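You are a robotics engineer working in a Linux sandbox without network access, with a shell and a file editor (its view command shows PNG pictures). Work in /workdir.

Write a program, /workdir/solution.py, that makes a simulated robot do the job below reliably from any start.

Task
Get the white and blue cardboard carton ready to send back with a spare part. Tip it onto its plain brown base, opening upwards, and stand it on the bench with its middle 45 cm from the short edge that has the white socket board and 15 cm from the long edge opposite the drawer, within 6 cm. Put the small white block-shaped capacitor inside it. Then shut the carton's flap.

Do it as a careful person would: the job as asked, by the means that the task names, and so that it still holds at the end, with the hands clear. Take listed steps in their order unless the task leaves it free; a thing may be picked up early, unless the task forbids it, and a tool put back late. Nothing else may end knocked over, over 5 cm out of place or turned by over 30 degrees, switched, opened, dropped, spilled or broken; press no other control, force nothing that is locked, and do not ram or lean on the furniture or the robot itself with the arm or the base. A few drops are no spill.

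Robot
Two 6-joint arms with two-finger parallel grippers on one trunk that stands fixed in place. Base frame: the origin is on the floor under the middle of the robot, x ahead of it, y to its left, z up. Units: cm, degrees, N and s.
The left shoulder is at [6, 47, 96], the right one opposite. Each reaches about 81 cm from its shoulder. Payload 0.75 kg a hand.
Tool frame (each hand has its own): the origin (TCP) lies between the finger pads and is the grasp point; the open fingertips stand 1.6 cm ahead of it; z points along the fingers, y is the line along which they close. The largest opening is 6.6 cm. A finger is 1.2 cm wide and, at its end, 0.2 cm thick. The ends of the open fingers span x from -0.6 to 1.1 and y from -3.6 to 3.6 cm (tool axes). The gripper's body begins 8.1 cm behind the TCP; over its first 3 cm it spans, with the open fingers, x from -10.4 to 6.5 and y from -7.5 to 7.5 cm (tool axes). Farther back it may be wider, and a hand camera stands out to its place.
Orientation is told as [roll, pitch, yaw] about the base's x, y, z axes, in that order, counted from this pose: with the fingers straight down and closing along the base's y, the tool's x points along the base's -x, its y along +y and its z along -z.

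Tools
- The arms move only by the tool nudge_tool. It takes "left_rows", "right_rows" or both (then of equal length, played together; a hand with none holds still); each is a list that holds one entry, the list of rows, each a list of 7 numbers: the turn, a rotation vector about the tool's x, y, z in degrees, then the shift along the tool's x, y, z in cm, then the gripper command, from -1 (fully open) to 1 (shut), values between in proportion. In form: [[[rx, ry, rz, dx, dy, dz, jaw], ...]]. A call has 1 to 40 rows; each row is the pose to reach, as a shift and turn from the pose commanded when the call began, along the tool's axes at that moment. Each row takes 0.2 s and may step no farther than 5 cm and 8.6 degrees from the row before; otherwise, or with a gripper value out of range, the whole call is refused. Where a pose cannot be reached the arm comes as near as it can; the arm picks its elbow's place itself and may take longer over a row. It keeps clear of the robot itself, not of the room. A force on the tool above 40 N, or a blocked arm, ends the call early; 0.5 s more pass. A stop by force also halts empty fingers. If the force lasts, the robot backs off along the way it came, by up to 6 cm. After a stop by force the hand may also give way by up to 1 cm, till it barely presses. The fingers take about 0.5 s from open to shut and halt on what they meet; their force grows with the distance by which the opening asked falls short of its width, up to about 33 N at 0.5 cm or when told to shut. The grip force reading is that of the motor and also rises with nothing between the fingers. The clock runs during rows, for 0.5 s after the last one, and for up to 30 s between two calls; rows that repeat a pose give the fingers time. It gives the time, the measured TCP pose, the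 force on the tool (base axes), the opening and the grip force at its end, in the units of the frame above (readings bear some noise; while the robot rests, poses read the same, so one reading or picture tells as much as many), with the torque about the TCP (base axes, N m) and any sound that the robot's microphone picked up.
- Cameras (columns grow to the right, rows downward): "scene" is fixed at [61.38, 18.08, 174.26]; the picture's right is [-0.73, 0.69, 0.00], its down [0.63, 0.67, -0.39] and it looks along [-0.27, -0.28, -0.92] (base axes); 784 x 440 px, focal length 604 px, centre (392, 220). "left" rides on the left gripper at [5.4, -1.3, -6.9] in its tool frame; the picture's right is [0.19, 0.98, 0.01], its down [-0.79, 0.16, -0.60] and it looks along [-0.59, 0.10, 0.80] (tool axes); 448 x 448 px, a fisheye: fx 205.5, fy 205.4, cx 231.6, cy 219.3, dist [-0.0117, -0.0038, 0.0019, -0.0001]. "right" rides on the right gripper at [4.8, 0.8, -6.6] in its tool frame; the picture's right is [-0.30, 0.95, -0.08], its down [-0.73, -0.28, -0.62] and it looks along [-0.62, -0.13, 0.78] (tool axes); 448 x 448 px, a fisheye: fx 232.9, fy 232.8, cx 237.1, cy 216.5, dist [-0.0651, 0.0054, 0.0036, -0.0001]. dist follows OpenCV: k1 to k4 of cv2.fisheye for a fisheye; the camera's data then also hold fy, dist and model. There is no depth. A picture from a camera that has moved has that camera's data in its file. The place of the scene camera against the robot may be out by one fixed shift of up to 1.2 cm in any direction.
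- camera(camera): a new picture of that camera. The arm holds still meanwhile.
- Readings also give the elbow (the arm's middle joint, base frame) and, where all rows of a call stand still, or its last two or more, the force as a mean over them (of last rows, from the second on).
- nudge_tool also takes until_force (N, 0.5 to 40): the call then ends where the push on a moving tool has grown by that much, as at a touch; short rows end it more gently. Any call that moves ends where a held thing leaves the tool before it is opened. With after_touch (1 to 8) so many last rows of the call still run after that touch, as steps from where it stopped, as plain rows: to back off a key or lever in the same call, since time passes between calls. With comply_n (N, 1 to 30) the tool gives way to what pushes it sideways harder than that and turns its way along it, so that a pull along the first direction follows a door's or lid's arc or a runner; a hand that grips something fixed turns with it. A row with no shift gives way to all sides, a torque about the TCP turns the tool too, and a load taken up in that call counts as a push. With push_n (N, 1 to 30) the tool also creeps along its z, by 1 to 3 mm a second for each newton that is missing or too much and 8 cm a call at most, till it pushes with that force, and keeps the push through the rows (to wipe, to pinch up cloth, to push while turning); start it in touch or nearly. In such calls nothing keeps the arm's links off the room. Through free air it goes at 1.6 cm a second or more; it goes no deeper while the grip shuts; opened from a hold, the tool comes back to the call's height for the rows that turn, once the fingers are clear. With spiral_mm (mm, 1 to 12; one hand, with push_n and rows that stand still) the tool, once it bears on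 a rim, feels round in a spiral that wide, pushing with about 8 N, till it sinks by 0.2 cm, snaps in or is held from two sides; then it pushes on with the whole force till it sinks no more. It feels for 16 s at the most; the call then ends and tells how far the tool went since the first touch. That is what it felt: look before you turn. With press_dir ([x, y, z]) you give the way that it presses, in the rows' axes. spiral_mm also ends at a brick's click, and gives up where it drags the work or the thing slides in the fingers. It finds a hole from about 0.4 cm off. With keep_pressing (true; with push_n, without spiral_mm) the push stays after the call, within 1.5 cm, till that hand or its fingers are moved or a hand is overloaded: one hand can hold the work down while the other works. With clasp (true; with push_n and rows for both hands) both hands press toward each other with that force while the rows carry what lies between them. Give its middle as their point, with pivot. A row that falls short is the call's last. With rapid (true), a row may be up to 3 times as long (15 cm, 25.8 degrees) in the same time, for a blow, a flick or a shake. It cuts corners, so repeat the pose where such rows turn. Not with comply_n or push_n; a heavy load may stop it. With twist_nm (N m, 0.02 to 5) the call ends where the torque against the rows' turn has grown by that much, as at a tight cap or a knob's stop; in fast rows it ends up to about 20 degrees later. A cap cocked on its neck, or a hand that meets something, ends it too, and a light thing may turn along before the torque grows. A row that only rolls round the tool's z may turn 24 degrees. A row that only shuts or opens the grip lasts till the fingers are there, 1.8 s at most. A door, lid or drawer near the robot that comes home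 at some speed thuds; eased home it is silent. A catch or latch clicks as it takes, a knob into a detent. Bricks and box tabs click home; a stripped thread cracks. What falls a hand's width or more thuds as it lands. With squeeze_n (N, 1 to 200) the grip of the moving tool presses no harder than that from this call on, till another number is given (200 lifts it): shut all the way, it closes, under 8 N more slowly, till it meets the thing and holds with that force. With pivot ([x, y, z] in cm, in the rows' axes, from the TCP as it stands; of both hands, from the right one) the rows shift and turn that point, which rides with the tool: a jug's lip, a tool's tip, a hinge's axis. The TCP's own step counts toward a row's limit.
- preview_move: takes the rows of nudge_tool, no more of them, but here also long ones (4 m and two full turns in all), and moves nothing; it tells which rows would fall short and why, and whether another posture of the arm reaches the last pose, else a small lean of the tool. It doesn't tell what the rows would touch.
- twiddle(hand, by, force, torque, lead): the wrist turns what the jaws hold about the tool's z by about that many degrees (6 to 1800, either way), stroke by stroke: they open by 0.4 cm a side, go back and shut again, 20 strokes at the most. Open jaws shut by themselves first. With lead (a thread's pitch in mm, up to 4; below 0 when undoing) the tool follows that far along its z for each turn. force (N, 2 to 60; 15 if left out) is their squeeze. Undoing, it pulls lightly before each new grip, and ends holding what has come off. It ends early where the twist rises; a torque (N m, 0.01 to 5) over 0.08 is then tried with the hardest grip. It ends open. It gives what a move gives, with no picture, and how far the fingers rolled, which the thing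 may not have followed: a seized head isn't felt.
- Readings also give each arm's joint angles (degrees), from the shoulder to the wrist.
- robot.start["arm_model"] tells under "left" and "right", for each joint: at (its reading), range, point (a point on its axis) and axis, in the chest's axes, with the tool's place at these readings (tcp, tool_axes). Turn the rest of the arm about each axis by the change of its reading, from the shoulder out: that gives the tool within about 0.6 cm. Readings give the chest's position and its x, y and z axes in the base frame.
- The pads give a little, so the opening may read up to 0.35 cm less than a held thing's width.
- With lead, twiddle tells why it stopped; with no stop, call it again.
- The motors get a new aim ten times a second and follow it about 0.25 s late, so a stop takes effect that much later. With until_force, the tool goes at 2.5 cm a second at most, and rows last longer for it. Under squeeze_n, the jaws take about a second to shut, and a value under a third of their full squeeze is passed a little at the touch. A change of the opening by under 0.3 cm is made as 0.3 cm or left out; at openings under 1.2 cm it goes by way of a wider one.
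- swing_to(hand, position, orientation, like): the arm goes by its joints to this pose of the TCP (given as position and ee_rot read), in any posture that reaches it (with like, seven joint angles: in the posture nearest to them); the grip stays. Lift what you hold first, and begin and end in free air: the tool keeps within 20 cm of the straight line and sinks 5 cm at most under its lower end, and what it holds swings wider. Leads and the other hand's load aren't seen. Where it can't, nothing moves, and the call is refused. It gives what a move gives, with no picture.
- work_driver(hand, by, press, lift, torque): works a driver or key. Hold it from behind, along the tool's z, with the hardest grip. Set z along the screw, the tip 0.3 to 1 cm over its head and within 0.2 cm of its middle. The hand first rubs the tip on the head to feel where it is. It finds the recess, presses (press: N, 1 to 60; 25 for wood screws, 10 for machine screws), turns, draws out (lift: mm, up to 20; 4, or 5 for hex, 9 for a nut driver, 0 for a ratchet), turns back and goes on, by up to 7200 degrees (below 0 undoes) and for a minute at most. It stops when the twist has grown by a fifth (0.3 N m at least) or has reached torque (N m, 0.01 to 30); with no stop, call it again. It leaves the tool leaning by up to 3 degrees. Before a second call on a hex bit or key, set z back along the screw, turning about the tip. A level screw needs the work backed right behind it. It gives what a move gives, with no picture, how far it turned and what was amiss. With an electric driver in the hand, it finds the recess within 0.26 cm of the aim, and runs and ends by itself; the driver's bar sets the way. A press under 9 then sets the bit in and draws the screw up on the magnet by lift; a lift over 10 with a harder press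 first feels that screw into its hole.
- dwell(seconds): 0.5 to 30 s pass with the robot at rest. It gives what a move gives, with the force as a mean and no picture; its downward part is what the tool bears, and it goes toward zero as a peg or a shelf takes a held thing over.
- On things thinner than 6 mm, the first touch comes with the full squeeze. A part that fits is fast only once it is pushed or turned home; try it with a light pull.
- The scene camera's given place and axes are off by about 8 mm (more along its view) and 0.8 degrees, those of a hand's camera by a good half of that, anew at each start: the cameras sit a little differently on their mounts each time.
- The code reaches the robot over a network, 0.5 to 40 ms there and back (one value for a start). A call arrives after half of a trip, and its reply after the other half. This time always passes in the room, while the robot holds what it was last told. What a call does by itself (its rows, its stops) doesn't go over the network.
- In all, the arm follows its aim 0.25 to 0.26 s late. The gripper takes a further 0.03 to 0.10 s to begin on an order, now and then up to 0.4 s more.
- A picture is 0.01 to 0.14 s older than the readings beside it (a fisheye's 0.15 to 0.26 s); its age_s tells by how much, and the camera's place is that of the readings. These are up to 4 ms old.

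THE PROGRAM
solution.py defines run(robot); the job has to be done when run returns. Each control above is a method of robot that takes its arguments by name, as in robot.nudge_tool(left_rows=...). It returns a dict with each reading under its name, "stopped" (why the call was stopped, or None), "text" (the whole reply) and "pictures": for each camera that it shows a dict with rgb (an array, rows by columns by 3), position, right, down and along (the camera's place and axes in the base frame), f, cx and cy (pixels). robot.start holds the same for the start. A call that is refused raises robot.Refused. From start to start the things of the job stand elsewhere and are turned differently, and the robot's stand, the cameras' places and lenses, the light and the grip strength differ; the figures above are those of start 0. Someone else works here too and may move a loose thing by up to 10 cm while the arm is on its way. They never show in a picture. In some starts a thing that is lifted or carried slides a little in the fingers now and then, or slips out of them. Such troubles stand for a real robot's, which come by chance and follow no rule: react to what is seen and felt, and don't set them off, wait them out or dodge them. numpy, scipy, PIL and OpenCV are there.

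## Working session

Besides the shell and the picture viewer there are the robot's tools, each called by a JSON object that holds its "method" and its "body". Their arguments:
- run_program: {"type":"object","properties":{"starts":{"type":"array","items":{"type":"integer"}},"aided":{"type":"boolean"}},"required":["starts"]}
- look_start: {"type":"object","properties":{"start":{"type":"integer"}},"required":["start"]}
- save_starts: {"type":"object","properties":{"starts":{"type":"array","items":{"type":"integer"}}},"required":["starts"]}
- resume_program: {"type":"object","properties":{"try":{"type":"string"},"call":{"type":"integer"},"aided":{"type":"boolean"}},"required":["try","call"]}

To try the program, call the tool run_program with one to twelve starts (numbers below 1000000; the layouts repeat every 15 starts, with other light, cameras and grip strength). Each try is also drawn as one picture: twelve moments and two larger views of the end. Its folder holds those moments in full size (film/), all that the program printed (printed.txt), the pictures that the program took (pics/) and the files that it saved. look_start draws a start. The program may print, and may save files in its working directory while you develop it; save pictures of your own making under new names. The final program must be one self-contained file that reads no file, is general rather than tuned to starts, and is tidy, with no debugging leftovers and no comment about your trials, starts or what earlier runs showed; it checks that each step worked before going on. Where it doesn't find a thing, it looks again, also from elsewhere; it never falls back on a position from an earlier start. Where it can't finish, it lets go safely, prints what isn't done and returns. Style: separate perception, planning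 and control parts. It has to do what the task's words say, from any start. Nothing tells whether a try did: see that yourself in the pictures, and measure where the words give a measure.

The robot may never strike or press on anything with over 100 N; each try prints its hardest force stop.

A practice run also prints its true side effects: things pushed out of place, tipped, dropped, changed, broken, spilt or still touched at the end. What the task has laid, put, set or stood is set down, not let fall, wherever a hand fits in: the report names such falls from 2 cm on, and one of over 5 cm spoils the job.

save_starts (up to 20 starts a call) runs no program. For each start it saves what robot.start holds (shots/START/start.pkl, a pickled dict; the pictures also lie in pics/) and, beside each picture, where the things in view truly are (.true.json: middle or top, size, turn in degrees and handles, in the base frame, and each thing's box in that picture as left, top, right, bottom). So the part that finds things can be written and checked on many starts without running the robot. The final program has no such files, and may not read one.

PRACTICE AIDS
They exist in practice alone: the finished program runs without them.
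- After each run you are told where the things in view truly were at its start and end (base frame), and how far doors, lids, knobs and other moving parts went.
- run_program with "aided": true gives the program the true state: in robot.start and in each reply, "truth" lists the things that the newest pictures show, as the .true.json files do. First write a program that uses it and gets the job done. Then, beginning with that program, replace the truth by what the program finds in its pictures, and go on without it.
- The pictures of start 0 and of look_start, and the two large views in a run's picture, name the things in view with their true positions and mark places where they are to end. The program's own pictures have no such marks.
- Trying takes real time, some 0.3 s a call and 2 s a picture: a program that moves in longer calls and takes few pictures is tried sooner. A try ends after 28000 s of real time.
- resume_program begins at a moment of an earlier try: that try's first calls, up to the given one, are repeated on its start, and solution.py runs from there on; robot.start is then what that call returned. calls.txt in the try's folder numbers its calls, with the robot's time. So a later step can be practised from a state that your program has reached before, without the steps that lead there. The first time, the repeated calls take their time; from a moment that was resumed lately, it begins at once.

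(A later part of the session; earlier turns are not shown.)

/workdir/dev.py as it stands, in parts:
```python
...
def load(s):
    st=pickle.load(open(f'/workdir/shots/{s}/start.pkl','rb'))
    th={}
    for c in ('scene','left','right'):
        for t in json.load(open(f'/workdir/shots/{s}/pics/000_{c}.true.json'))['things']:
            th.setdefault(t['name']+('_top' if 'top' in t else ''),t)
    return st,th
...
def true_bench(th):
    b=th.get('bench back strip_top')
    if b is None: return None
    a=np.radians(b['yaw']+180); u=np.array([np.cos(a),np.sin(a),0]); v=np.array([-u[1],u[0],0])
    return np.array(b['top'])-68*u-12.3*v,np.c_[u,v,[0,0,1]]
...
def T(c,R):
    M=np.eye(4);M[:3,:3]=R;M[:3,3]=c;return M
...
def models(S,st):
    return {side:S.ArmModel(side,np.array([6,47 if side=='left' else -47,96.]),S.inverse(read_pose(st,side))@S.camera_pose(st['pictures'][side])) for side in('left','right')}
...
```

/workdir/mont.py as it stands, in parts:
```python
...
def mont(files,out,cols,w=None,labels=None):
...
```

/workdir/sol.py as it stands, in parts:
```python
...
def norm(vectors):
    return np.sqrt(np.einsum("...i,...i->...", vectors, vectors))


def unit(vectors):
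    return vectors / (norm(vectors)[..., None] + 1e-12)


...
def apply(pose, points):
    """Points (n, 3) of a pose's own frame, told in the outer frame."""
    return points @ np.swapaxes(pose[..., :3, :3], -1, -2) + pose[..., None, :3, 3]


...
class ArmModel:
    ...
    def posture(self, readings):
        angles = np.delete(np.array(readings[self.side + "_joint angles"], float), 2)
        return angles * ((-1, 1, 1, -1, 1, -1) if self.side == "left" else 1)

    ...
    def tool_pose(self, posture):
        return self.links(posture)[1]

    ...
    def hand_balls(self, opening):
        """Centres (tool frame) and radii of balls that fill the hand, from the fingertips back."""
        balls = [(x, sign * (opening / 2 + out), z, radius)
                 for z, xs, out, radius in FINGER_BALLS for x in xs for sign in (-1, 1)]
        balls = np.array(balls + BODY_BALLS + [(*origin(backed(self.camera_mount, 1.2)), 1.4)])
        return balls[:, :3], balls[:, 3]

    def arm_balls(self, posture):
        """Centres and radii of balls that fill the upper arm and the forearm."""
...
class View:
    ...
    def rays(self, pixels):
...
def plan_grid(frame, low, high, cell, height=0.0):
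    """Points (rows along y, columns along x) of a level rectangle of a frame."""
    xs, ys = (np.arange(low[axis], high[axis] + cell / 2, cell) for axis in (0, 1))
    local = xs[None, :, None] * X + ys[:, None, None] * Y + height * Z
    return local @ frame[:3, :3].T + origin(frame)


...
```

```bash
cd /workdir && cat src/c_bench.py; cat dev.py; cat ed.py mont.py build.sh
```

```text
# ======================================================================================
# Perception: the bench and what stands on it
# ======================================================================================

def plan_grid(frame, low, high, cell, height=0.0):
    """Points (rows along y, columns along x) of a level rectangle of a frame."""
    xs, ys = (np.arange(low[axis], high[axis] + cell / 2, cell) for axis in (0, 1))
    local = xs[None, :, None] * X + ys[:, None, None] * Y + height * Z
    return local @ frame[:3, :3].T + origin(frame)


def tints(colour):
    """Lightness, warmth (red over blue) and greenness of scaled colours."""
    red, green, blue = np.moveaxis(colour, -1, 0)
    lightness = (red + green + blue) / 3
    return lightness, (red - blue) / (lightness + 0.05), (green - (red + blue) / 2) / (lightness + 0.05)


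def disc(radius):
    return cv2.getStructuringElement(cv2.MORPH_ELLIPSE, (2 * radius + 1, 2 * radius + 1))


def opened(mask, radius):
    return cv2.morphologyEx(mask.astype(np.uint8), cv2.MORPH_OPEN, disc(radius)) > 0


def closed(mask, radius):
    return cv2.morphologyEx(mask.astype(np.uint8), cv2.MORPH_CLOSE, disc(radius)) > 0


def grown(mask, radius):
    return cv2.dilate(mask.astype(np.uint8), disc(radius)) > 0


def bare_top(view):
    """Per pixel, how much it looks like the bench's pale grey top."""
    lightness, warmth, greenness = tints(blurred(view.colour, 0.8))
    grey = np.maximum(ramp(np.hypot(warmth, 1.5 * greenness), 0.2, 0.1), view.clipped * (view.colour.min(2) > 0.9))
    return (ramp(lightness, 0.45, 0.7) * grey).astype(np.float32)


def find_bench(view, near):
    """The bench's frame: origin at the corner from which the goal is measured, x along the front edge,
    y along the socket board's edge. `near` is a point on its top. None if those edges are not in sight."""
    cell = 0.5
    grid = plan_grid(shift(near), (-60, -60), (60, 60), cell)
    pixels = view.project(grid)
    bare = bare_top(view)
    in_sight = ~grown(sample(view.blind, pixels, 1.0) > 0.1, 3) & (norm(grid - near) < 58)
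    patches, count = ndimage.label(closed(opened(blurred(sample(bare, pixels), 1.0) > 0.5, 2), 4))
    if not count:
        return None
    nearness = ndimage.sum_labels(norm(grid - near) < 30, patches, np.arange(1, count + 1))
    top = patches == 1 + nearness.argmax()
    border = top & grown(~top, 1)
    spread, rim = grid[border], grid[border & in_sight]

    def edge(heading):
        """The top's outermost straight edge with this inward direction: its offset and the rim points on it."""
        inward = turn(Z, heading)[:3, 0]
        outermost = (spread @ inward).min()
        return max(((offset, rim[np.abs(rim @ inward - offset) < 0.6]) for offset in outermost + np.arange(0.3, 5, 0.5)),
                   key=lambda option: len(option[1]))

    edges = [edge(heading) for heading in range(360)]
    length = np.array([len(points) for _, points in edges]) * cell
    first = np.argmax(length.reshape(4, 90).sum(0))
    corners = []
    for heading in range(first, 360, 90):
        second = (heading + 90) % 360
        if min(length[heading], length[second]) > 8:
            frame = turn(Z, heading) @ shift([edges[heading][0], edges[second][0], near[2]])
            corners.append(_sharpen_corner(view, bare, frame))
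    return min(corners, default=None,
               key=lambda frame: norm(origin(frame) - near) - 100 * _socket_board_share(view, frame))


def _sharpen_corner(view, bare, frame):
    """Fits the frame's two axes to the steps in lightness along the bench's edges."""
    lightness = tints(view.colour)[0]
    for window in (1.5, 0.8):
        rows, offsets = [], []
        for axis in (0, 1):
            along, across = np.arange(1.0, 60.0, 0.5), np.arange(-window - 1, window + 1.01, 0.1)
            points = origin(frame) + along[:, None, None] * frame[:3, axis] + across[:, None] * frame[:3, 1 - axis]
            pixels = view.project(points)
            step = np.gradient(blurred(sample(lightness, pixels) + sample(bare, pixels), 1.5), axis=1)[:, 10:-10]
            top = sample(bare, pixels)
            good = (top[:, -8:].mean(1) - top[:, :8].mean(1) > 0.6) & (sample(view.blind, pixels, 1.0).max(1) < 0.1)
            rows += [(axis, 1 - axis, (1 - 2 * axis) * np.radians(length)) for length in along[good]]
            offsets += list(across[10:-10][step.argmax(1)][good])
        if len(rows) < 20:
            break
        rows, offsets, trust = np.array(rows), np.array(offsets), np.ones(len(rows))
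        for _ in range(5):
            change = np.linalg.solve((rows.T * trust) @ rows + 0.01 * np.eye(3), (rows.T * trust) @ offsets)
            trust = 1 / (1 + ((rows @ change - offsets) / 0.15) ** 2)
        frame = frame @ shift([change[0], change[1], 0]) @ turn(Z, change[2])
    return frame


def _socket_board_share(view, frame):
    """How much of the strip along the frame's y edge is the socket board's smooth cream white."""
    pixels = view.project(plan_grid(frame, (3, 15), (9, 65), 0.5, 3.0))
    lightness, warmth, _ = tints(sample(view.colour, pixels))
    return np.mean(opened((lightness > 1.0) & (warmth > 0.06) & (warmth < 0.3), 2))


class Clutter:
    """What stands on the bench besides the carton, as distances in the bench's plane."""

    LOW, HIGH, CELL = np.array([-25.0, -25.0]), np.array([95.0, 70.0]), 0.4
    CUP_RADIUS, CUP_HEIGHT = 4.5, 9.2
    SMALL_HEIGHT, LARGE_HEIGHT = 2.2, 5.5

    def __init__(self, bench):
        self.bench = bench
        self.grid = plan_grid(bench, self.LOW, self.HIGH, self.CELL, 1.0)
        self.local = plan_grid(np.eye(4), self.LOW, self.HIGH, self.CELL)
        self.on_top = self.local[..., :2].min(2) > 0.8
        self.taken = np.zeros(self.on_top.shape, bool)
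        self.unseen = self.on_top.copy()
        self.cup = None
        self.distances = {}

    def update(self, view, carton, only_unseen=False):
        pixels = view.project(self.grid)
        hidden = sample(view.blind, pixels, 1.0) > 0.1
        hidden |= carton.trace(view.eye, unit(self.grid - view.eye))[0] >= 0
        seen = self.on_top & ~grown(hidden, 2)
        lightness, warmth, greenness = tints(blurred(sample(view.colour, pixels), 1.0))
        glare = blurred(sample(view.clipped, pixels), 1.5) > 0.3
        coloured = np.hypot(warmth, 1.6 * greenness) > np.where(glare | (lightness < 0.8), 0.22, 0.11)
        if only_unseen:
            seen &= self.unseen & (norm(self.grid - view.eye) < 45)
        else:
            self._find_cup(view, carton)
        self.taken[seen] = opened(closed(seen & (coloured | (lightness < 0.3)), 3), 1)[seen]
        self.unseen &= ~seen
        self._measure()

    def _find_cup(self, view, carton):
        grid = self.grid + (self.CUP_HEIGHT - 1.0) * Z
        pixels = view.project(grid)
        lightness, warmth, greenness = tints(blurred(sample(view.colour, pixels), 1.0))
        pink = (warmth > 0.08) & (warmth < 0.6) & (greenness < -0.2 * warmth) & (lightness > 0.2)
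        unknown = (sample(view.blind, pixels, 1.0) > 0.1) | (carton.trace(view.eye, unit(grid - view.eye))[0] >= 0)
        kernel = disc(round(self.CUP_RADIUS / self.CELL)).astype(np.float32)
        score = cv2.filter2D(np.where(unknown, 0.3, pink * np.minimum(0.6 + lightness, 1.3)).astype(np.float32),
                             -1, kernel / kernel.sum())
        score *= (self.local[..., :2].min(2) > 2) & (norm(self.local - GOAL) < 50) & (self.local[..., 1] < 35)
        if score.max() > 0.6:
            self.cup = self.local[np.unravel_index(score.argmax(), score.shape)][:2]

    def _measure(self):
        taken = ndimage.binary_fill_holes(self.taken)
        if self.cup is not None:
            taken &= norm(self.local[..., :2] - self.cup) > self.CUP_RADIUS + 3.5
        patches, count = ndimage.label(opened(taken, 1))
        areas = np.bincount(patches.ravel(), minlength=count + 1) * self.CELL ** 2
        large = (patches > 0) & (areas[patches] > 75)
        for name, mask in (("small", patches > 0), ("large", large), ("unseen", self.unseen)):
            signed = ndimage.distance_transform_edt(~mask) - ndimage.distance_transform_edt(mask)
            self.distances[name] = self.CELL * signed if mask.any() else np.full(mask.shape, 99.0)

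    def plan_distance(self, name, points):
        """Distance, seen from above, of points from the small things, the large things or unseen ground."""
        index = np.rint((apply(inverse(self.bench), points)[..., :2] - self.LOW) / self.CELL).astype(int)
        rows, columns = self.taken.shape
        return self.distances[name][np.clip(index[..., 1], 0, rows - 1), np.clip(index[..., 0], 0, columns - 1)]

    def distance(self, points):
        """Distance of points from the things on the bench."""
        local = apply(inverse(self.bench), points)
        nearest = np.minimum(np.maximum(self.plan_distance("small", points), local[..., 2] - self.SMALL_HEIGHT),
                             np.maximum(self.plan_distance("large", points), local[..., 2] - self.LARGE_HEIGHT))
        if self.cup is not None:
            radius = self.CUP_RADIUS - ramp(local[..., 2], self.CUP_HEIGHT, 0.0)
            nearest = np.minimum(nearest, np.maximum(norm(local[..., :2] - self.cup) - radius,
                                                     local[..., 2] - self.CUP_HEIGHT))
        return nearest
import pickle,json,glob,sys
import numpy as np,cv2
def load(s):
    st=pickle.load(open(f'/workdir/shots/{s}/start.pkl','rb'))
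    th={}
    for c in ('scene','left','right'):
        for t in json.load(open(f'/workdir/shots/{s}/pics/000_{c}.true.json'))['things']:
            th.setdefault(t['name']+('_top' if 'top' in t else ''),t)
    return st,th
def things(l):
    return {t['name']+('_top' if 'top' in t else ''):t for t in l}
def true_carton(th):
    c=np.array(th['torch carton']['centre']); f=th['carton flap']
    ax=np.array(f['axis']); ax/=np.linalg.norm(ax)
    p=np.array(f['pivot'])-c; p-=ax*(p@ax); p/=np.linalg.norm(p)
    # local x: hinge->front, z up, y = z cross x ; axis=-y
    y=-ax; q=np.cross(y,p)
    pl=np.array([-5.0,0,3.5]);pl/=np.linalg.norm(pl); ql=np.cross([0,1,0],pl)
    R=np.c_[p,y,q]@np.c_[pl,[0,1,0],ql].T
    return c,R,f['now']
def true_bench(th):
    b=th.get('bench back strip_top')
    if b is None: return None
    a=np.radians(b['yaw']+180); u=np.array([np.cos(a),np.sin(a),0]); v=np.array([-u[1],u[0],0])
    return np.array(b['top'])-68*u-12.3*v,np.c_[u,v,[0,0,1]]
def proj(p,X):
    d=(X-p['position'])@np.c_[p['right'],p['down'],p['along']]
    if p.get('model')=='fisheye':
        r=np.hypot(d[...,0],d[...,1]); t=np.arctan2(r,d[...,2]); k=p['dist']
        td=t*(1+k[0]*t**2+k[1]*t**4+k[2]*t**6+k[3]*t**8)
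        return np.stack([p['cx']+p['f']*td*d[...,0]/r,p['cy']+p['fy']*td*d[...,1]/r],-1)
    return np.stack([p['cx']+p['f']*d[...,0]/d[...,2],p['cy']+p['f']*d[...,1]/d[...,2]],-1)
def draw_carton(S,view,carton,im,col=(0,0,255),k=1):
    pts=S.edge_points(carton);_,d=carton.trace(view.eye,S.unit(pts-view.eye))
    for q in view.project(pts[d>S.norm(pts-view.eye)-.2]): cv2.circle(im,tuple(np.round((q+.5)*k-.5).astype(int).tolist()),1 if k>1 else 0,col,-1)
def crop_carton(S,view,carton,size=256,span=32):
    k=3;im=cv2.resize(np.clip(view.colour[...,::-1]*180,0,255).astype(np.uint8),None,fx=k,fy=k,interpolation=cv2.INTER_CUBIC)
    draw_carton(S,view,carton,im,k=k)
    w=int(span*k*view.focal[0]/S.norm(carton.centre-view.eye))
    return cv2.resize(cv2.getRectSubPix(im,(w,w),tuple(map(float,view.project(carton.corners.mean(0))*k))),(size,size),interpolation=cv2.INTER_AREA)
def T(c,R):
    M=np.eye(4);M[:3,:3]=R;M[:3,3]=c;return M
def read_pose(l,side):
    from scipy.spatial.transform import Rotation as Rot
    return T(l[side+'_position'],Rot.from_euler('xyz',l[side+'_ee_rot'],degrees=True).as_matrix()@np.diag([-1,1,-1]))
def shown(view,k=1):
    return cv2.resize(np.clip(view.colour[...,::-1]*180*(1-.5*view.blind[...,None])+view.blind[...,None]*[40,0,40],0,255).astype(np.uint8),None,fx=k,fy=k,interpolation=cv2.INTER_CUBIC)
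def models(S,st):
    return {side:S.ArmModel(side,np.array([6,47 if side=='left' else -47,96.]),S.inverse(read_pose(st,side))@S.camera_pose(st['pictures'][side])) for side in('left','right')}
def scene_view(S,st):
    v=S.View(st['pictures']['scene'])
    for side,m in models(S,st).items():
        b,r=m.hand_balls(6.6);a,ra=m.arm_balls(m.posture(st))
        v.hide_behind(np.r_[S.apply(read_pose(st,side),b),a],np.r_[r,ra],2.)
    return v
class F:
    def __init__(s,n):
        import glob
        s.p=glob.glob(f'/workdir/src/{n}_*.py')[0];s.s=open(s.p).read()
    def rep(s,a,b,n=1):
        assert s.s.count(a)==n,(s.s.count(a),a)
        s.s=s.s.replace(a,b);s.save();return s
    def between(s,a,b,new):
        i=s.s.index(a);j=s.s.index(b,i+1) if b else len(s.s)
        s.s=s.s[:i]+new+s.s[j:];s.save();return s
    def save(s): open(s.p,'w').write(s.s)
import sys,cv2,numpy as np
def mont(files,out,cols,w=None,labels=None):
    ims=[cv2.imread(f) if isinstance(f,str) else f for f in files]
    if w: ims=[cv2.resize(i,(w,int(i.shape[0]*w/i.shape[1])),interpolation=cv2.INTER_AREA if w<i.shape[1] else cv2.INTER_CUBIC) for i in ims]
    H=max(i.shape[0] for i in ims);W=max(i.shape[1] for i in ims)
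    rows=(len(ims)+cols-1)//cols
    o=np.zeros((rows*H,cols*W,3),np.uint8)
    for k,i in enumerate(ims):
        i=i.copy()
        if labels: cv2.putText(i,str(labels[k]),(5,20),0,0.6,(0,255,255),2)
        o[k//cols*H:k//cols*H+i.shape[0],k%cols*W:k%cols*W+i.shape[1]]=i
    cv2.imwrite(out,o)
if __name__=='__main__':
    mont(sys.argv[4:],sys.argv[1],int(sys.argv[2]),int(sys.argv[3]) or None,[f.split('/')[-1][:-4] for f in sys.argv[4:]])
#!/bin/bash
cat /workdir/src/[a-y]_*.py > /workdir/sol.py
```

```bash
cd /workdir && cat exp/base.py; ls exp runs; cat t6.py t7.py t8.py; cat solution.py | tail -60
```

```text
import pickle, numpy as np, time, os
from scipy.spatial.transform import Rotation as Rot
np.set_printoptions(precision=2,suppress=True,linewidth=200)
DOWN=np.diag([-1.,1,-1])
def unit(v): v=np.asarray(v,float); return v/np.linalg.norm(v)
def frame(z,y):
    z=unit(z); y=unit(np.asarray(y,float)-z*np.dot(y,z)); return np.c_[np.cross(y,z),y,z]
def things(l):
    return {t['name']+('_top' if 'top' in t else ''):t for t in l}
def true_carton(th):
    c=np.array(th['torch carton']['centre']); f=th['carton flap']
    ax=np.array(f['axis']); ax/=np.linalg.norm(ax)
    p=np.array(f['pivot'])-c; p-=ax*(p@ax); p/=np.linalg.norm(p)
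    y=-ax; q=np.cross(y,p)
    pl=np.array([-5.0,0,3.5]);pl/=np.linalg.norm(pl); ql=np.cross([0,1,0],pl)
    R=np.c_[p,y,q]@np.c_[pl,[0,1,0],ql].T
    return c,R,f['now']
class A:
    def __init__(s,robot,side):
        s.r=robot;s.side=side;s.last=robot.start;s.jaw=-1;s.log=[]
        s.th=things(robot.start.get('truth',[]))
    def pose(s):
        return np.array(s.last[s.side+'_position']),Rot.from_euler('xyz',s.last[s.side+'_ee_rot'],degrees=True).as_matrix()@DOWN
    def show(s,tag,p=None,R=None):
        l=s.last;k=s.side;p0,R0=s.pose()
        e='' if p is None else f'err {p0-p} {np.degrees(Rot.from_matrix(R0@R.T).as_rotvec())}'
        print(tag,l['time_s'],p0,e,'F',l[k+'_force'],'w',l[k+'_width'],l[k+'_grip_force'],'q',l[k+'_joint angles'],l['stopped'],[x for x in l['text'].split('\n') if not x.startswith(('left_','right_','chest','time_s','truth','right joints','left joints'))])
    def move(s,p,R=None,jaw=None,step=3,turn=6,tag='mv',**kw):
        p0,R0=s.pose();p=np.array(p,float)
        if R is None:R=R0
        if jaw is not None:s.jaw=jaw
        d=R0.T@(p-p0);rv=np.degrees(Rot.from_matrix(R0.T@R).as_rotvec())
        n=min(40,max(1,int(np.ceil(max(np.linalg.norm(d)/step,np.linalg.norm(rv)/turn)))))
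        rows=[[*map(float,rv*(i+1)/n),*map(float,d*(i+1)/n),s.jaw] for i in range(n)]
        s.last=s.r.nudge_tool(**{s.side+'_rows':[rows]},**kw);s.show(tag,p,R)
    def grip(s,j,n=2,**kw):
        s.jaw=j;s.last=s.r.nudge_tool(**{s.side+'_rows':[[[0,0,0,0,0,0,j]]*n]},**kw);s.show('grip')
    def pic(s,cam=None):
        r=s.r.camera(camera=cam or s.side)
        s.log.append((r,s.last));pickle.dump(s.log,open('log.pkl','wb'))
        if 'truth' in r:
            s.th.update(things(r['truth']));c,R,f=true_carton(s.th)
            print('  pic',len(s.log)-1,cam,'carton',c,Rot.from_matrix(R).as_euler('xyz',degrees=True),'flap',f,'cap',s.th.get('fan capacitor',{}).get('centre'))
        return r
def Rz(a): a=np.radians(a);c,s=np.cos(a),np.sin(a);return np.array([[c,-s,0],[s,c,0],[0,0,1]])
def Ry(a): a=np.radians(a);c,s=np.cos(a),np.sin(a);return np.array([[c,0,s],[0,1,0],[-s,0,c]])
def Rx(a): a=np.radians(a);c,s=np.cos(a),np.sin(a);return np.array([[1,0,0],[0,c,-s],[0,s,c]])
def sh(side): return np.array([6,47 if side=='left' else -47,96.])
def fk(side,q):
    R=Rz(q[0])@Ry(q[1]);p=sh(side)+R@[6,0,30];R=R@Ry(q[2]);p=p+R@[0,0,30];R=R@Rz(q[3])@Ry(q[4])@Rz(q[5]);return p+R@[0,0,19.97],R
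def ik(side,p,R):
    w=p-19.97*R[:,2]-sh(side);h=np.degrees(np.arctan2(w[1],w[0]));d=np.linalg.norm(w);L=np.hypot(6,30)
    b=np.arccos(np.clip((d*d-L*L-900)/(60*L),-1,1))
    a=np.arctan2(np.hypot(w[0],w[1]),w[2])-np.arctan2(30*np.sin(b),L+30*np.cos(b))
    q2=np.degrees(a)-11.31;q4=np.degrees(b)+11.31
    M=(Rz(h)@Ry(q2+q4)).T@R
    return np.array([h,q2,q4,*np.degrees([np.arctan2(M[1,2],M[0,2]),np.arccos(M[2,2]),np.arctan2(M[2,1],-M[2,0])])])
def joints(s):
    q=np.delete(s.last[s.side+'_joint angles'],2)
    return q*([-1,1,1,-1,1,-1] if s.side=='left' else 1)
A.joints=joints
def jmove(s,q1,tag='jm'):
    q0=s.joints();q1=np.array(q1,float);p0,R0=fk(s.side,q0)
    n=2
    while 1:
        P=[fk(s.side,q0+(q1-q0)*i/n) for i in range(n+1)]
        if all(np.linalg.norm(a[0]-b[0])<4 and Rot.from_matrix(a[1].T@b[1]).magnitude()<.14 for a,b in zip(P,P[1:])):break
        n+=1
    P=P[1:]
    while P:
        rows=[[*map(float,np.degrees(Rot.from_matrix(R0.T@R).as_rotvec())),*map(float,R0.T@(p-p0)),s.jaw] for p,R in P[:40]]
        p0,R0=P[:40][-1];P=P[40:]
        s.last=s.r.nudge_tool(**{s.side+'_rows':[rows]});s.show(tag,p0,R0)
A.jmove=jmove
A.go=lambda s,p,R: s.jmove(ik(s.side,np.array(p,float),R))
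PARK=[0,-20,90,0,108,0]
exp:
base.py

runs:
002_start1
005_start4
006_start4
007_start37
008_start52
009_start52
import os;os.environ['OMP_NUM_THREADS']=os.environ['OPENBLAS_NUM_THREADS']='1'
from dev import *
import sol as S,time
from mont import mont
from multiprocessing import Pool
np.set_printoptions(precision=1,suppress=True,linewidth=200)
def one(s):
    st,th=load(s);c,R,f=true_carton(th);t=time.time()
    v=scene_view(S,st);k=S.find_carton(v,76,1.0)
    if k is None: return s,None,None,None
    r,d=S.difference(T(c,R),k.pose)
    return s,np.r_[r,d,k.flap-f,S.agreement(v,k)[0]*100,time.time()-t],crop_carton(S,v,k),(k.pose,k.flap)
if __name__=='__main__':
    res=Pool(2).map(one,range(100))
    pickle.dump({r[0]:r[3] for r in res},open('v/cartons.pkl','wb'))
    A=np.array([r[1] for r in res if r[1] is not None]);print('none',[r[0] for r in res if r[1] is None])
    print('med',np.median(A,0),'mad',1.48*np.median(np.abs(A-np.median(A,0)),0),np.sort(A[:,7])[:8])
    res=[r for r in res if r[1] is not None]
    res.sort(key=lambda r:-max(np.abs(r[1][:3]).max(),abs(r[1][6])/3))
    for r in res[:8]:print(r[0],r[1])
    mont([r[2] for r in res[:8]],'v/a.png',4,None,[r[0] for r in res[:8]])
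from dev import *
import sol as S
from mont import mont
np.set_printoptions(precision=1,suppress=True,linewidth=200)
ims=[]
for run,ks in (('008_start52',(0,1,2,4,5,8,13,15,17)),('009_start52',(4,11)),('007_start37',(0,1,2,13)),('006_start4',(6,8,9))):
    L=pickle.load(open(f'runs/{run}/log.pkl','rb'))
    for k in ks:
        r,l=L[k];p=r['pictures']['right'];c,R,f=true_carton(things(r['truth']))
        v=S.View(p);tool=read_pose(l,'right');m=S.ArmModel('right',np.array([6,-47,96.]),S.inverse(tool)@v.pose)
        b,rad=m.hand_balls(l['right_width']);v.hide_behind(S.apply(tool,b)[:-1],rad[:-1]+.5)
        k0=S.Carton(T(c,R),f)
        def prior(k,t):
            a,b=S.difference(k0.pose,k.pose);d,e=S.difference(tool,t)
            return np.r_[a/.02,b/.01,(k.flap-f)/5,d/4,e/1.5]
        k1,t1=S.fit_carton(k0,[v],prior,[10,10,8,6,5,4,3,2,2],tool)
        a,b=S.difference(tool,t1)
        print(run,k,'rot',a,'tool',a@tool[:3,:3],'pos',b,'flap %.1f'%(k1.flap-f),np.array(S.teal_agreement(v,k1))*100)
        if (run[:3],k) in (('008',1),('008',4),('008',17),('009',11),('007',13),('006',8)):
            im=shown(v,2);draw_carton(S,v,k1,im,k=2);ims.append(cv2.resize(im[:620],None,fx=.6,fy=.6,interpolation=cv2.INTER_AREA))
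for s in (45,70,23):
    st,th=load(s);v=S.View(st['pictures']['scene']);im=shown(v);im[v.paint[...,1]>.9]=(0,255,255);ims.append(cv2.resize(im,(537,301)))
mont(ims,'v/a.png',3)
import os;os.environ['OMP_NUM_THREADS']=os.environ['OPENBLAS_NUM_THREADS']='1'
from dev import *
import sol as S,time
from mont import mont
from multiprocessing import Pool
np.set_printoptions(precision=2,suppress=True,linewidth=200)
K=pickle.load(open('v/cartons.pkl','rb'))
def one(s):
    st,th=load(s);c,R,f=true_carton(th);tb=true_bench(th)
    if K[s] is None or tb is None: return
    k=S.Carton(*K[s]);v=scene_view(S,st)
    b=S.find_bench(v,np.r_[k.centre[:2],k.corners[:,2].min()])
    if b is None: print(s,'no bench');return
    e=(S.inverse(b)@k.pose)[:2,3]-((c-tb[0])@tb[1])[:2]
    cl=S.Clutter(b);cl.update(v,k)
    ce=np.zeros(2)
    if cl.cup is None: print(s,'no cup')
    elif 'plastic cup' in th: ce=cl.cup-((th['plastic cup']['centre']-tb[0])@tb[1])[:2]
    im=S.sample(shown(v),v.project(cl.grid))
    for n,col in (('small',(0,255,255)),('large',(0,0,255)),('unseen',(255,0,0))): im[(cl.distances[n]>0)&(cl.distances[n]<.45)]=col
    if cl.cup is not None: cv2.circle(im,tuple(((cl.cup-cl.LOW)/.4).astype(int).tolist()),11,(0,255,0))
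    return s,np.r_[e,S.difference(T(*tb),b)[0][2],ce],im[50:175,50:245][::-1].copy()
if __name__=='__main__':
    res=[r for r in Pool(2).map(one,range(100)) if r]
    A=np.array([r[1] for r in res]);print(A.mean(0),A.std(0))
    for r in res:
        if np.abs(r[1]/[.7,.7,1.5,1,1]).max()>1:print(r[0],r[1])
    sel=[r for r in res if r[0] in (0,1,7,14,16,17,22,24,26,28,33,34,44,45,56,62,73,77,86,91)]
    mont([r[2] for r in sel],'v/b.png',5,300,[r[0] for r in sel])
        p0,R0=s.pose();p=np.array(p,float)
        if R is None:R=R0
        if jaw is not None:s.jaw=jaw
        d=R0.T@(p-p0);rv=np.degrees(Rot.from_matrix(R0.T@R).as_rotvec())
        n=min(40,max(1,int(np.ceil(max(np.linalg.norm(d)/step,np.linalg.norm(rv)/turn)))))
        rows=[[*map(float,rv*(i+1)/n),*map(float,d*(i+1)/n),s.jaw] for i in range(n)]
        s.last=s.r.nudge_tool(**{s.side+'_rows':[rows]},**kw);s.show(tag,p,R)
    def grip(s,j,n=2,**kw):
        s.jaw=j;s.last=s.r.nudge_tool(**{s.side+'_rows':[[[0,0,0,0,0,0,j]]*n]},**kw);s.show('grip')
    def pic(s,cam=None):
        r=s.r.camera(camera=cam or s.side)
        s.log.append((r,s.last));pickle.dump(s.log,open('log.pkl','wb'))
        if 'truth' in r:
            s.th.update(things(r['truth']));c,R,f=true_carton(s.th)
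            print('  pic',len(s.log)-1,cam,'carton',c,Rot.from_matrix(R).as_euler('xyz',degrees=True),'flap',f,'cap',s.th.get('fan capacitor',{}).get('centre'))
        return r
def Rz(a): a=np.radians(a);c,s=np.cos(a),np.sin(a);return np.array([[c,-s,0],[s,c,0],[0,0,1]])
def Ry(a): a=np.radians(a);c,s=np.cos(a),np.sin(a);return np.array([[c,0,s],[0,1,0],[-s,0,c]])
def Rx(a): a=np.radians(a);c,s=np.cos(a),np.sin(a);return np.array([[1,0,0],[0,c,-s],[0,s,c]])
def sh(side): return np.array([6,47 if side=='left' else -47,96.])
def fk(side,q):
    R=Rz(q[0])@Ry(q[1]);p=sh(side)+R@[6,0,30];R=R@Ry(q[2]);p=p+R@[0,0,30];R=R@Rz(q[3])@Ry(q[4])@Rz(q[5]);return p+R@[0,0,19.97],R
def ik(side,p,R):
    w=p-19.97*R[:,2]-sh(side);h=np.degrees(np.arctan2(w[1],w[0]));d=np.linalg.norm(w);L=np.hypot(6,30)
    b=np.arccos(np.clip((d*d-L*L-900)/(60*L),-1,1))
    a=np.arctan2(np.hypot(w[0],w[1]),w[2])-np.arctan2(30*np.sin(b),L+30*np.cos(b))
    q2=np.degrees(a)-11.31;q4=np.degrees(b)+11.31
    M=(Rz(h)@Ry(q2+q4)).T@R
    return np.array([h,q2,q4,*np.degrees([np.arctan2(M[1,2],M[0,2]),np.arccos(M[2,2]),np.arctan2(M[2,1],-M[2,0])])])
def joints(s):
    q=np.delete(s.last[s.side+'_joint angles'],2)
    return q*([-1,1,1,-1,1,-1] if s.side=='left' else 1)
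A.joints=joints
def jmove(s,q1,tag='jm'):
    q0=s.joints();q1=np.array(q1,float);p0,R0=fk(s.side,q0)
    n=2
    while 1:
        P=[fk(s.side,q0+(q1-q0)*i/n) for i in range(n+1)]
        if all(np.linalg.norm(a[0]-b[0])<4 and Rot.from_matrix(a[1].T@b[1]).magnitude()<.14 for a,b in zip(P,P[1:])):break
        n+=1
    P=P[1:]
    while P:
        rows=[[*map(float,np.degrees(Rot.from_matrix(R0.T@R).as_rotvec())),*map(float,R0.T@(p-p0)),s.jaw] for p,R in P[:40]]
        p0,R0=P[:40][-1];P=P[40:]
        s.last=s.r.nudge_tool(**{s.side+'_rows':[rows]});s.show(tag,p0,R0)
A.jmove=jmove
A.go=lambda s,p,R: s.jmove(ik(s.side,np.array(p,float),R))
PARK=[0,-20,90,0,108,0]
def run(robot):
    a=A(robot,'right');a.jaw=1;a.grip(1);a.pic('scene')
    c,C,f=true_carton(a.th)
    z=C@unit([0,-1,-1]);R=frame(z,C[:,0])
    if R[2,0]>0:R=R@Rz(180)
    def at(ang,r,off): 
        t=np.radians(ang);return c+C@(np.array([-5,1,3.5])+r*np.array([np.cos(t),0,np.sin(t)])+off*np.array([-np.sin(t),0,np.cos(t)]))
    a.move(at(70,9,1),R)
    for ang in (45,30,20): a.move(at(ang,8.5,1.2),R,step=1);a.pic()
    a.move(at(45,8.5,1.2),R,step=1);a.pic();robot.dwell(seconds=5);a.pic()
    for ang in (20,10,5,0,-3): a.move(at(ang,8.5,1.4),R,step=.5);a.pic()
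    a.move(at(0,8.5,10),R,step=1);a.pic();robot.dwell(seconds=5);a.pic();a.pic('scene')
```

View /workdir/start0/pics/000_scene.png

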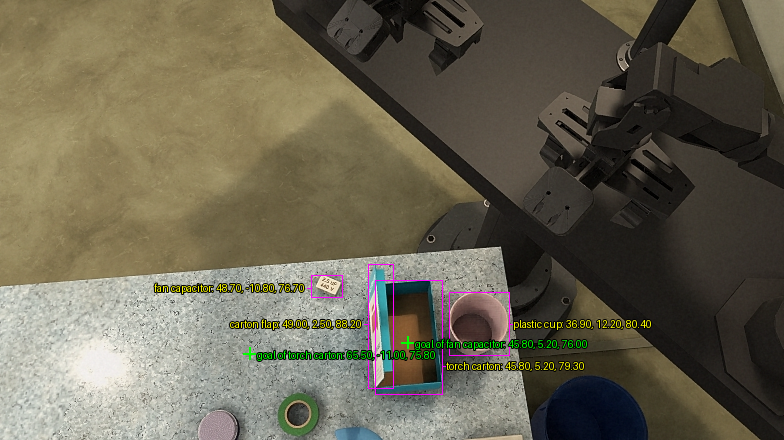

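```bash
cd /workdir && python -c "
from mont import mont
mont([f'shots/{s}/pics/000_scene.png' for s in range(1,16)],'v/a.png',3,520,list(range(1,16)))"; cat t2.py; python -c "
import json;print(json.load(open('shots/1/pics/000_scene.true.json')))"
```

```text
from dev import *
import os
np.set_printoptions(precision=0,suppress=True,linewidth=200)
seen={}
for s in sorted(map(int,os.listdir('shots'))):
    st,th=load(s); b=true_bench(th)
    if b is None: continue
    o,B=b
    key=tuple(np.round(o[:2]/3).astype(int))
    seen.setdefault(key,[o,B,[]])[2].append(s)
for o,B,ss in sorted(seen.values(),key=lambda a:np.arctan2(a[1][1,0],a[1][0,0])):
    L=(np.array([6,47,96])-o)@B;R=(np.array([6,-47,96])-o)@B
    d=lambda S,p:np.linalg.norm(S[:2]-p)
    print('uyaw %4.0f'%np.degrees(np.arctan2(B[1,0],B[0,0])),o[:2],'L',L[:2],'R',R[:2],'dL %.0f %.0f dR %.0f %.0f'%(d(L,[22,15]),d(L,[45,15]),d(R,[22,15]),d(R,[45,15])),ss)
{'time_s': 0.0, 'things': [{'name': 'torch carton', 'centre': [50.8, 63.1, 81.3], 'size': [10.0, 16.0, 6.9], 'yaw': 123.0, 'tilt': 90, 'foot_top_z': [76.2, 86.3], 'box': [364, 338, 409, 395]}, {'name': 'bench back strip', 'top': [77.4, 35.8, 76.2], 'size': [120.0, 23.0], 'yaw': 140.0}, {'name': 'fan capacitor', 'centre': [38.9, 54.2, 77.1], 'size': [5.3, 2.4, 1.8], 'yaw': -2.0, 'tilt': 0, 'foot_top_z': [76.2, 78.0], 'box': [400, 322, 414, 332]}, {'name': 'torch carton', 'top': [49.0, 65.8, 81.2], 'size': [9.2, 15.2], 'yaw': 123.0}, {'name': 'carton flap', 'centre': [55.6, 55.5, 76.6], 'handles': [[58.3, 51.2, 76.8]], 'moves': 'turns', 'axis': [0.84, 0.54, 0.0], 'pivot': [52.7, 60.1, 76.3], 'now': 87.8, 'shut_open': [0.0, 150.0], 'box': [344, 322, 392, 377]}]}
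```

View /workdir/v/a.png

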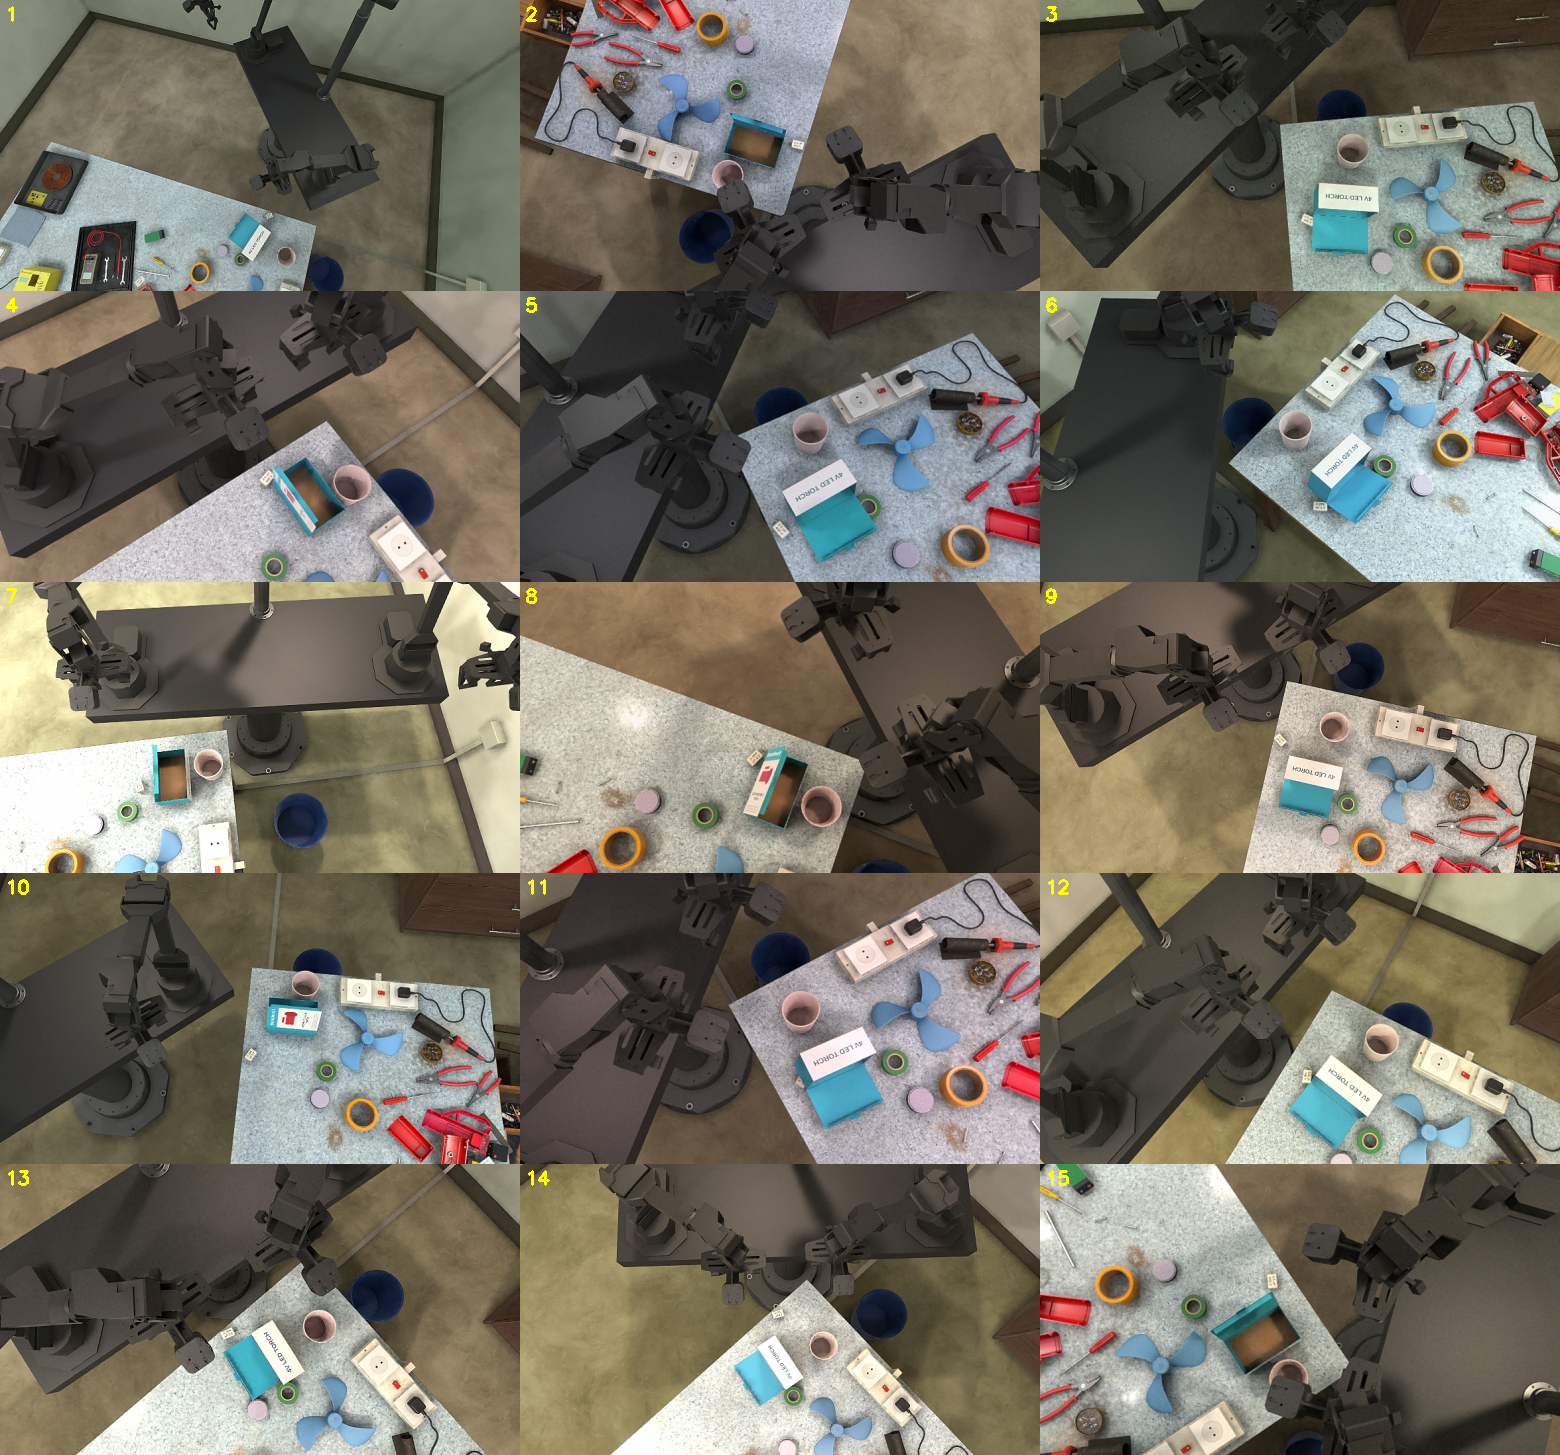

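```bash
cd /workdir && ./build.sh && cat > t9.py <<'E'
from dev import *
import sol as S
np.set_printoptions(precision=0,suppress=True,linewidth=200)
res={};q0=set();eyes=[]
for s in range(100):
    st,th=load(s);tb=true_bench(th)
    if tb is None: print(s,'nb');continue
    B=T(*tb);eye=np.array(st['pictures']['scene']['position']);eyes.append(eye)
    pts=S.plan_grid(B,(0,0),(56,32),4).reshape(-1,3);rays=S.unit(pts-eye)
    for side,m in models(S,st).items():
        q0.add((side,)+tuple((np.round(m.posture(st)/15)*15).astype(int).tolist()))
        for h in (0,30,60):
            q=m.PARKED.copy();q[0]=h*(-1 if side=='left' else 1)
            b,r=m.hand_balls(6.6);a,ra=m.arm_balls(q);c=np.r_[S.apply(m.tool_pose(q),b),a]-eye
            d=(S.norm(np.cross(rays[:,None],c))-np.r_[r,ra]).min()
            res.setdefault(h,[]).append((round(float(d),1),s,side))
for h in res: print(h,sorted(res[h])[:14])
print(sorted(q0));print(np.min(eyes,0),np.max(eyes,0)); print(m.tool_pose(m.PARKED),st['arm_model']['right'])
E
python t9.py; python t2.py
```

```text
6 nb
0 [(-1.3, 53, 'right'), (-0.9, 38, 'right'), (-0.9, 83, 'right'), (-0.6, 73, 'right'), (-0.0, 58, 'right'), (0.9, 27, 'right'), (1.1, 43, 'right'), (3.4, 72, 'right'), (6.7, 90, 'left'), (7.7, 49, 'right'), (8.0, 96, 'left'), (9.4, 10, 'left'), (9.9, 16, 'left'), (10.2, 1, 'left')]
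30 [(-3.3, 83, 'right'), (-3.1, 53, 'right'), (-2.6, 27, 'right'), (-2.4, 72, 'right'), (-2.2, 38, 'right'), (-2.1, 58, 'right'), (-2.1, 73, 'right'), (0.4, 43, 'right'), (1.9, 49, 'right'), (10.2, 70, 'left'), (10.7, 96, 'left'), (12.3, 52, 'right'), (12.9, 76, 'right'), (13.2, 40, 'right')]
60 [(-3.4, 73, 'right'), (-2.9, 83, 'right'), (-2.4, 53, 'right'), (-2.3, 38, 'right'), (-2.3, 49, 'right'), (-1.0, 43, 'right'), (-0.0, 58, 'right'), (1.0, 27, 'right'), (4.1, 72, 'right'), (7.4, 64, 'right'), (10.8, 94, 'right'), (11.6, 70, 'left'), (12.3, 79, 'right'), (12.4, 21, 'left')]
[('left', -60, 15, 45, 0, 105, -60), ('left', -60, 15, 45, 0, 120, -60), ('left', -60, 15, 60, 0, 105, -60), ('left', -60, 15, 60, 0, 120, -60), ('left', -60, 30, 30, 0, 120, -60), ('left', -60, 30, 45, 0, 120, -60), ('left', -45, 0, 60, 0, 105, -45), ('left', -45, 0, 60, 0, 120, -45), ('left', -45, 0, 75, 0, 105, -45), ('left', -45, 15, 60, 0, 105, -45), ('left', -45, 15, 60, 0, 120, -45), ('left', -30, -15, 90, 0, 105, -30), ('left', -15, -15, 90, 0, 105, -15), ('left', 0, -15, 75, 0, 105, 0), ('left', 0, -15, 75, 0, 120, 0), ('left', 0, -15, 90, 0, 105, 0), ('left', 0, -15, 90, 0, 120, 0), ('left', 0, 0, 75, 0, 105, 0), ('right', 0, -15, 90, 0, 105, 0), ('right', 15, -30, 105, 0, 105, 15), ('right', 15, -15, 75, 0, 120, 15), ('right', 15, -15, 90, 0, 105, 15), ('right', 15, -15, 90, 0, 120, 15), ('right', 15, -15, 105, 0, 105, 15), ('right', 15, 0, 75, 0, 105, 15), ('right', 30, -30, 105, 0, 105, 30), ('right', 30, -15, 75, 0, 105, 30), ('right', 30, -15, 75, 0, 120, 30), ('right', 30, -15, 90, 0, 105, 30), ('right', 30, -15, 90, 0, 120, 30), ('right', 45, 0, 60, 0, 105, 45), ('right', 45, 0, 75, 0, 105, 45), ('right', 45, 15, 60, 0, 105, 45), ('right', 60, 15, 45, 0, 105, 60), ('right', 60,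 15, 45, 0, 120, 60), ('right', 60, 15, 60, 0, 105, 60), ('right', 60, 15, 60, 0, 120, 60), ('right', 60, 30, 30, 0, 120, 60), ('right', 60, 30, 45, 0, 120, 60)]
[ -3. -49. 168.] [ 81.  53. 229.]
[[ -1.   0.   0.  19.]
 [  0.   1.   0. -47.]
 [ -0.   0.  -1. 119.]
 [  0.   0.   0.   1.]] {'at': [59.55, 9.12, 0.0, 62.47, 0.03, 109.0, 59.58], 'range': [[-175.0, 175.0], [-104.0, 70.0], [0.0, 0.0], [2.0, 178.0], [-175.0, 175.0], [-105.0, 126.0], [-175.0, 175.0]], 'point': [[6.0, -47.0, -4.8], [6.0, -47.0, 0.0], [6.0, -47.0, 0.0], [11.39, -37.83, 28.68], [21.0, -21.47, 34.99], [25.81, -13.29, 38.15], [25.75, -13.38, 27.68]], 'axis': [[0.0, 0.0, 1.0], [-0.8621, 0.5067, 0.0], [0.0, 0.0, 0.0], [-0.8621, 0.5067, 0.0], [0.4808, 0.818, 0.3158], [-0.8622, 0.5066, 0.0004], [-0.0056, -0.0087, -0.9999]], 'slides': [False, False, False, False, False, False, False], 'tcp': [25.71, -13.47, 18.18], 'tool_axes': [[-1.0, 0.0011, 0.0048], [0.001, 1.0, -0.0087], [-0.0048, -0.0087, -1.0]]}
uyaw -130 [55. 23.] L [ 13. -53.] R [85.  7.] dL 69 75 dR 64 41 [25, 40, 55]
uyaw -130 [ 60. -34.] L [-27. -93.] R [ 45. -33.] dL 119 130 dR 53 48 [85]
uyaw -129 [ 55. -33.] L [-31. -88.] R [ 42. -29.] dL 116 128 dR 49 44 [36]
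uyaw  -91 [31. 26.] L [-21. -25.] R [ 73. -24.] dL 59 77 dR 64 48 [50]
uyaw  -90 [ 19. -12.] L [-59. -13.] R [ 35. -13.] dL 86 108 dR 31 30 [38, 53]
uyaw  -89 [27. 24.] L [-24. -20.] R [ 70. -22.] dL 58 77 dR 61 45 [4, 13, 19]
uyaw  -89 [21. 29.] L [-19. -15.] R [ 75. -17.] dL 51 70 dR 62 44 [34, 49, 64, 79, 94]
uyaw  -89 [24. 36.] L [-11. -17.] R [ 83. -19.] dL 47 65 dR 69 51 [93]
uyaw  -86 [ 23. -14.] L [-62. -12.] R [ 32. -19.] dL 88 110 dR 35 36 [7, 37, 52, 82, 97]
uyaw  -86 [25. 26.] L [-22. -17.] R [ 72. -24.] dL 54 74 dR 63 47 [22, 67]
uyaw  -85 [27. 29.] L [-20. -20.] R [ 74. -28.] dL 54 73 dR 67 52 [31]
uyaw  -85 [23. 24.] L [-25. -15.] R [ 69. -23.] dL 56 76 dR 60 45 [61, 70]
uyaw  -84 [31. 23.] L [-26. -22.] R [ 67. -32.] dL 61 80 dR 65 52 [12, 42, 57, 87]
uyaw  -84 [27. 17.] L [-32. -18.] R [ 62. -28.] dL 63 84 dR 58 46 [21]
uyaw  -84 [ 20. -13.] L [-61.  -8.] R [ 32. -18.] dL 86 109 dR 34 35 [27, 28, 43, 46, 58, 72, 73, 76, 83, 88, 91]
uyaw  -50 [24. 12.] L [-39.   9.] R [ 33. -52.] dL 61 84 dR 68 68 [44, 59]
uyaw  -45 [23.  8.] L [-40.  16.] R [ 27. -51.] dL 62 85 dR 66 68 [2, 17, 32, 47, 62, 77, 92]
uyaw  -44 [24.  4.] L [-43.  19.] R [ 22. -49.] dL 65 88 dR 64 68 [3, 5, 18, 20, 33, 35, 48, 63, 65, 78, 80, 95]
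uyaw  -44 [25.  7.] L [-41.  16.] R [ 24. -52.] dL 63 86 dR 67 70 [9, 11, 14, 24, 26, 29, 39, 41, 54, 56, 69, 71, 74, 84, 86, 89, 99]
uyaw  -40 [17. 70.] L [  6. -25.] R [ 67. -97.] dL 43 56 dR 121 114 [1, 16, 96]
uyaw  -40 [11. 72.] L [ 12. -23.] R [ 73. -95.] dL 39 50 dR 121 113 [10]
uyaw  -39 [21.  6.] L [-38.  23.] R [ 21. -50.] dL 60 83 dR 65 70 [0, 8, 15, 23, 30, 45, 60, 68, 75, 98]
uyaw  -39 [20.  8.] L [-36.  22.] R [ 24. -51.] dL 58 81 dR 66 70 [51, 66, 81]
uyaw  -39 [10. 79.] L [ 17. -28.] R [  76. -101.] dL 43 51 dR 128 120 [90]
```

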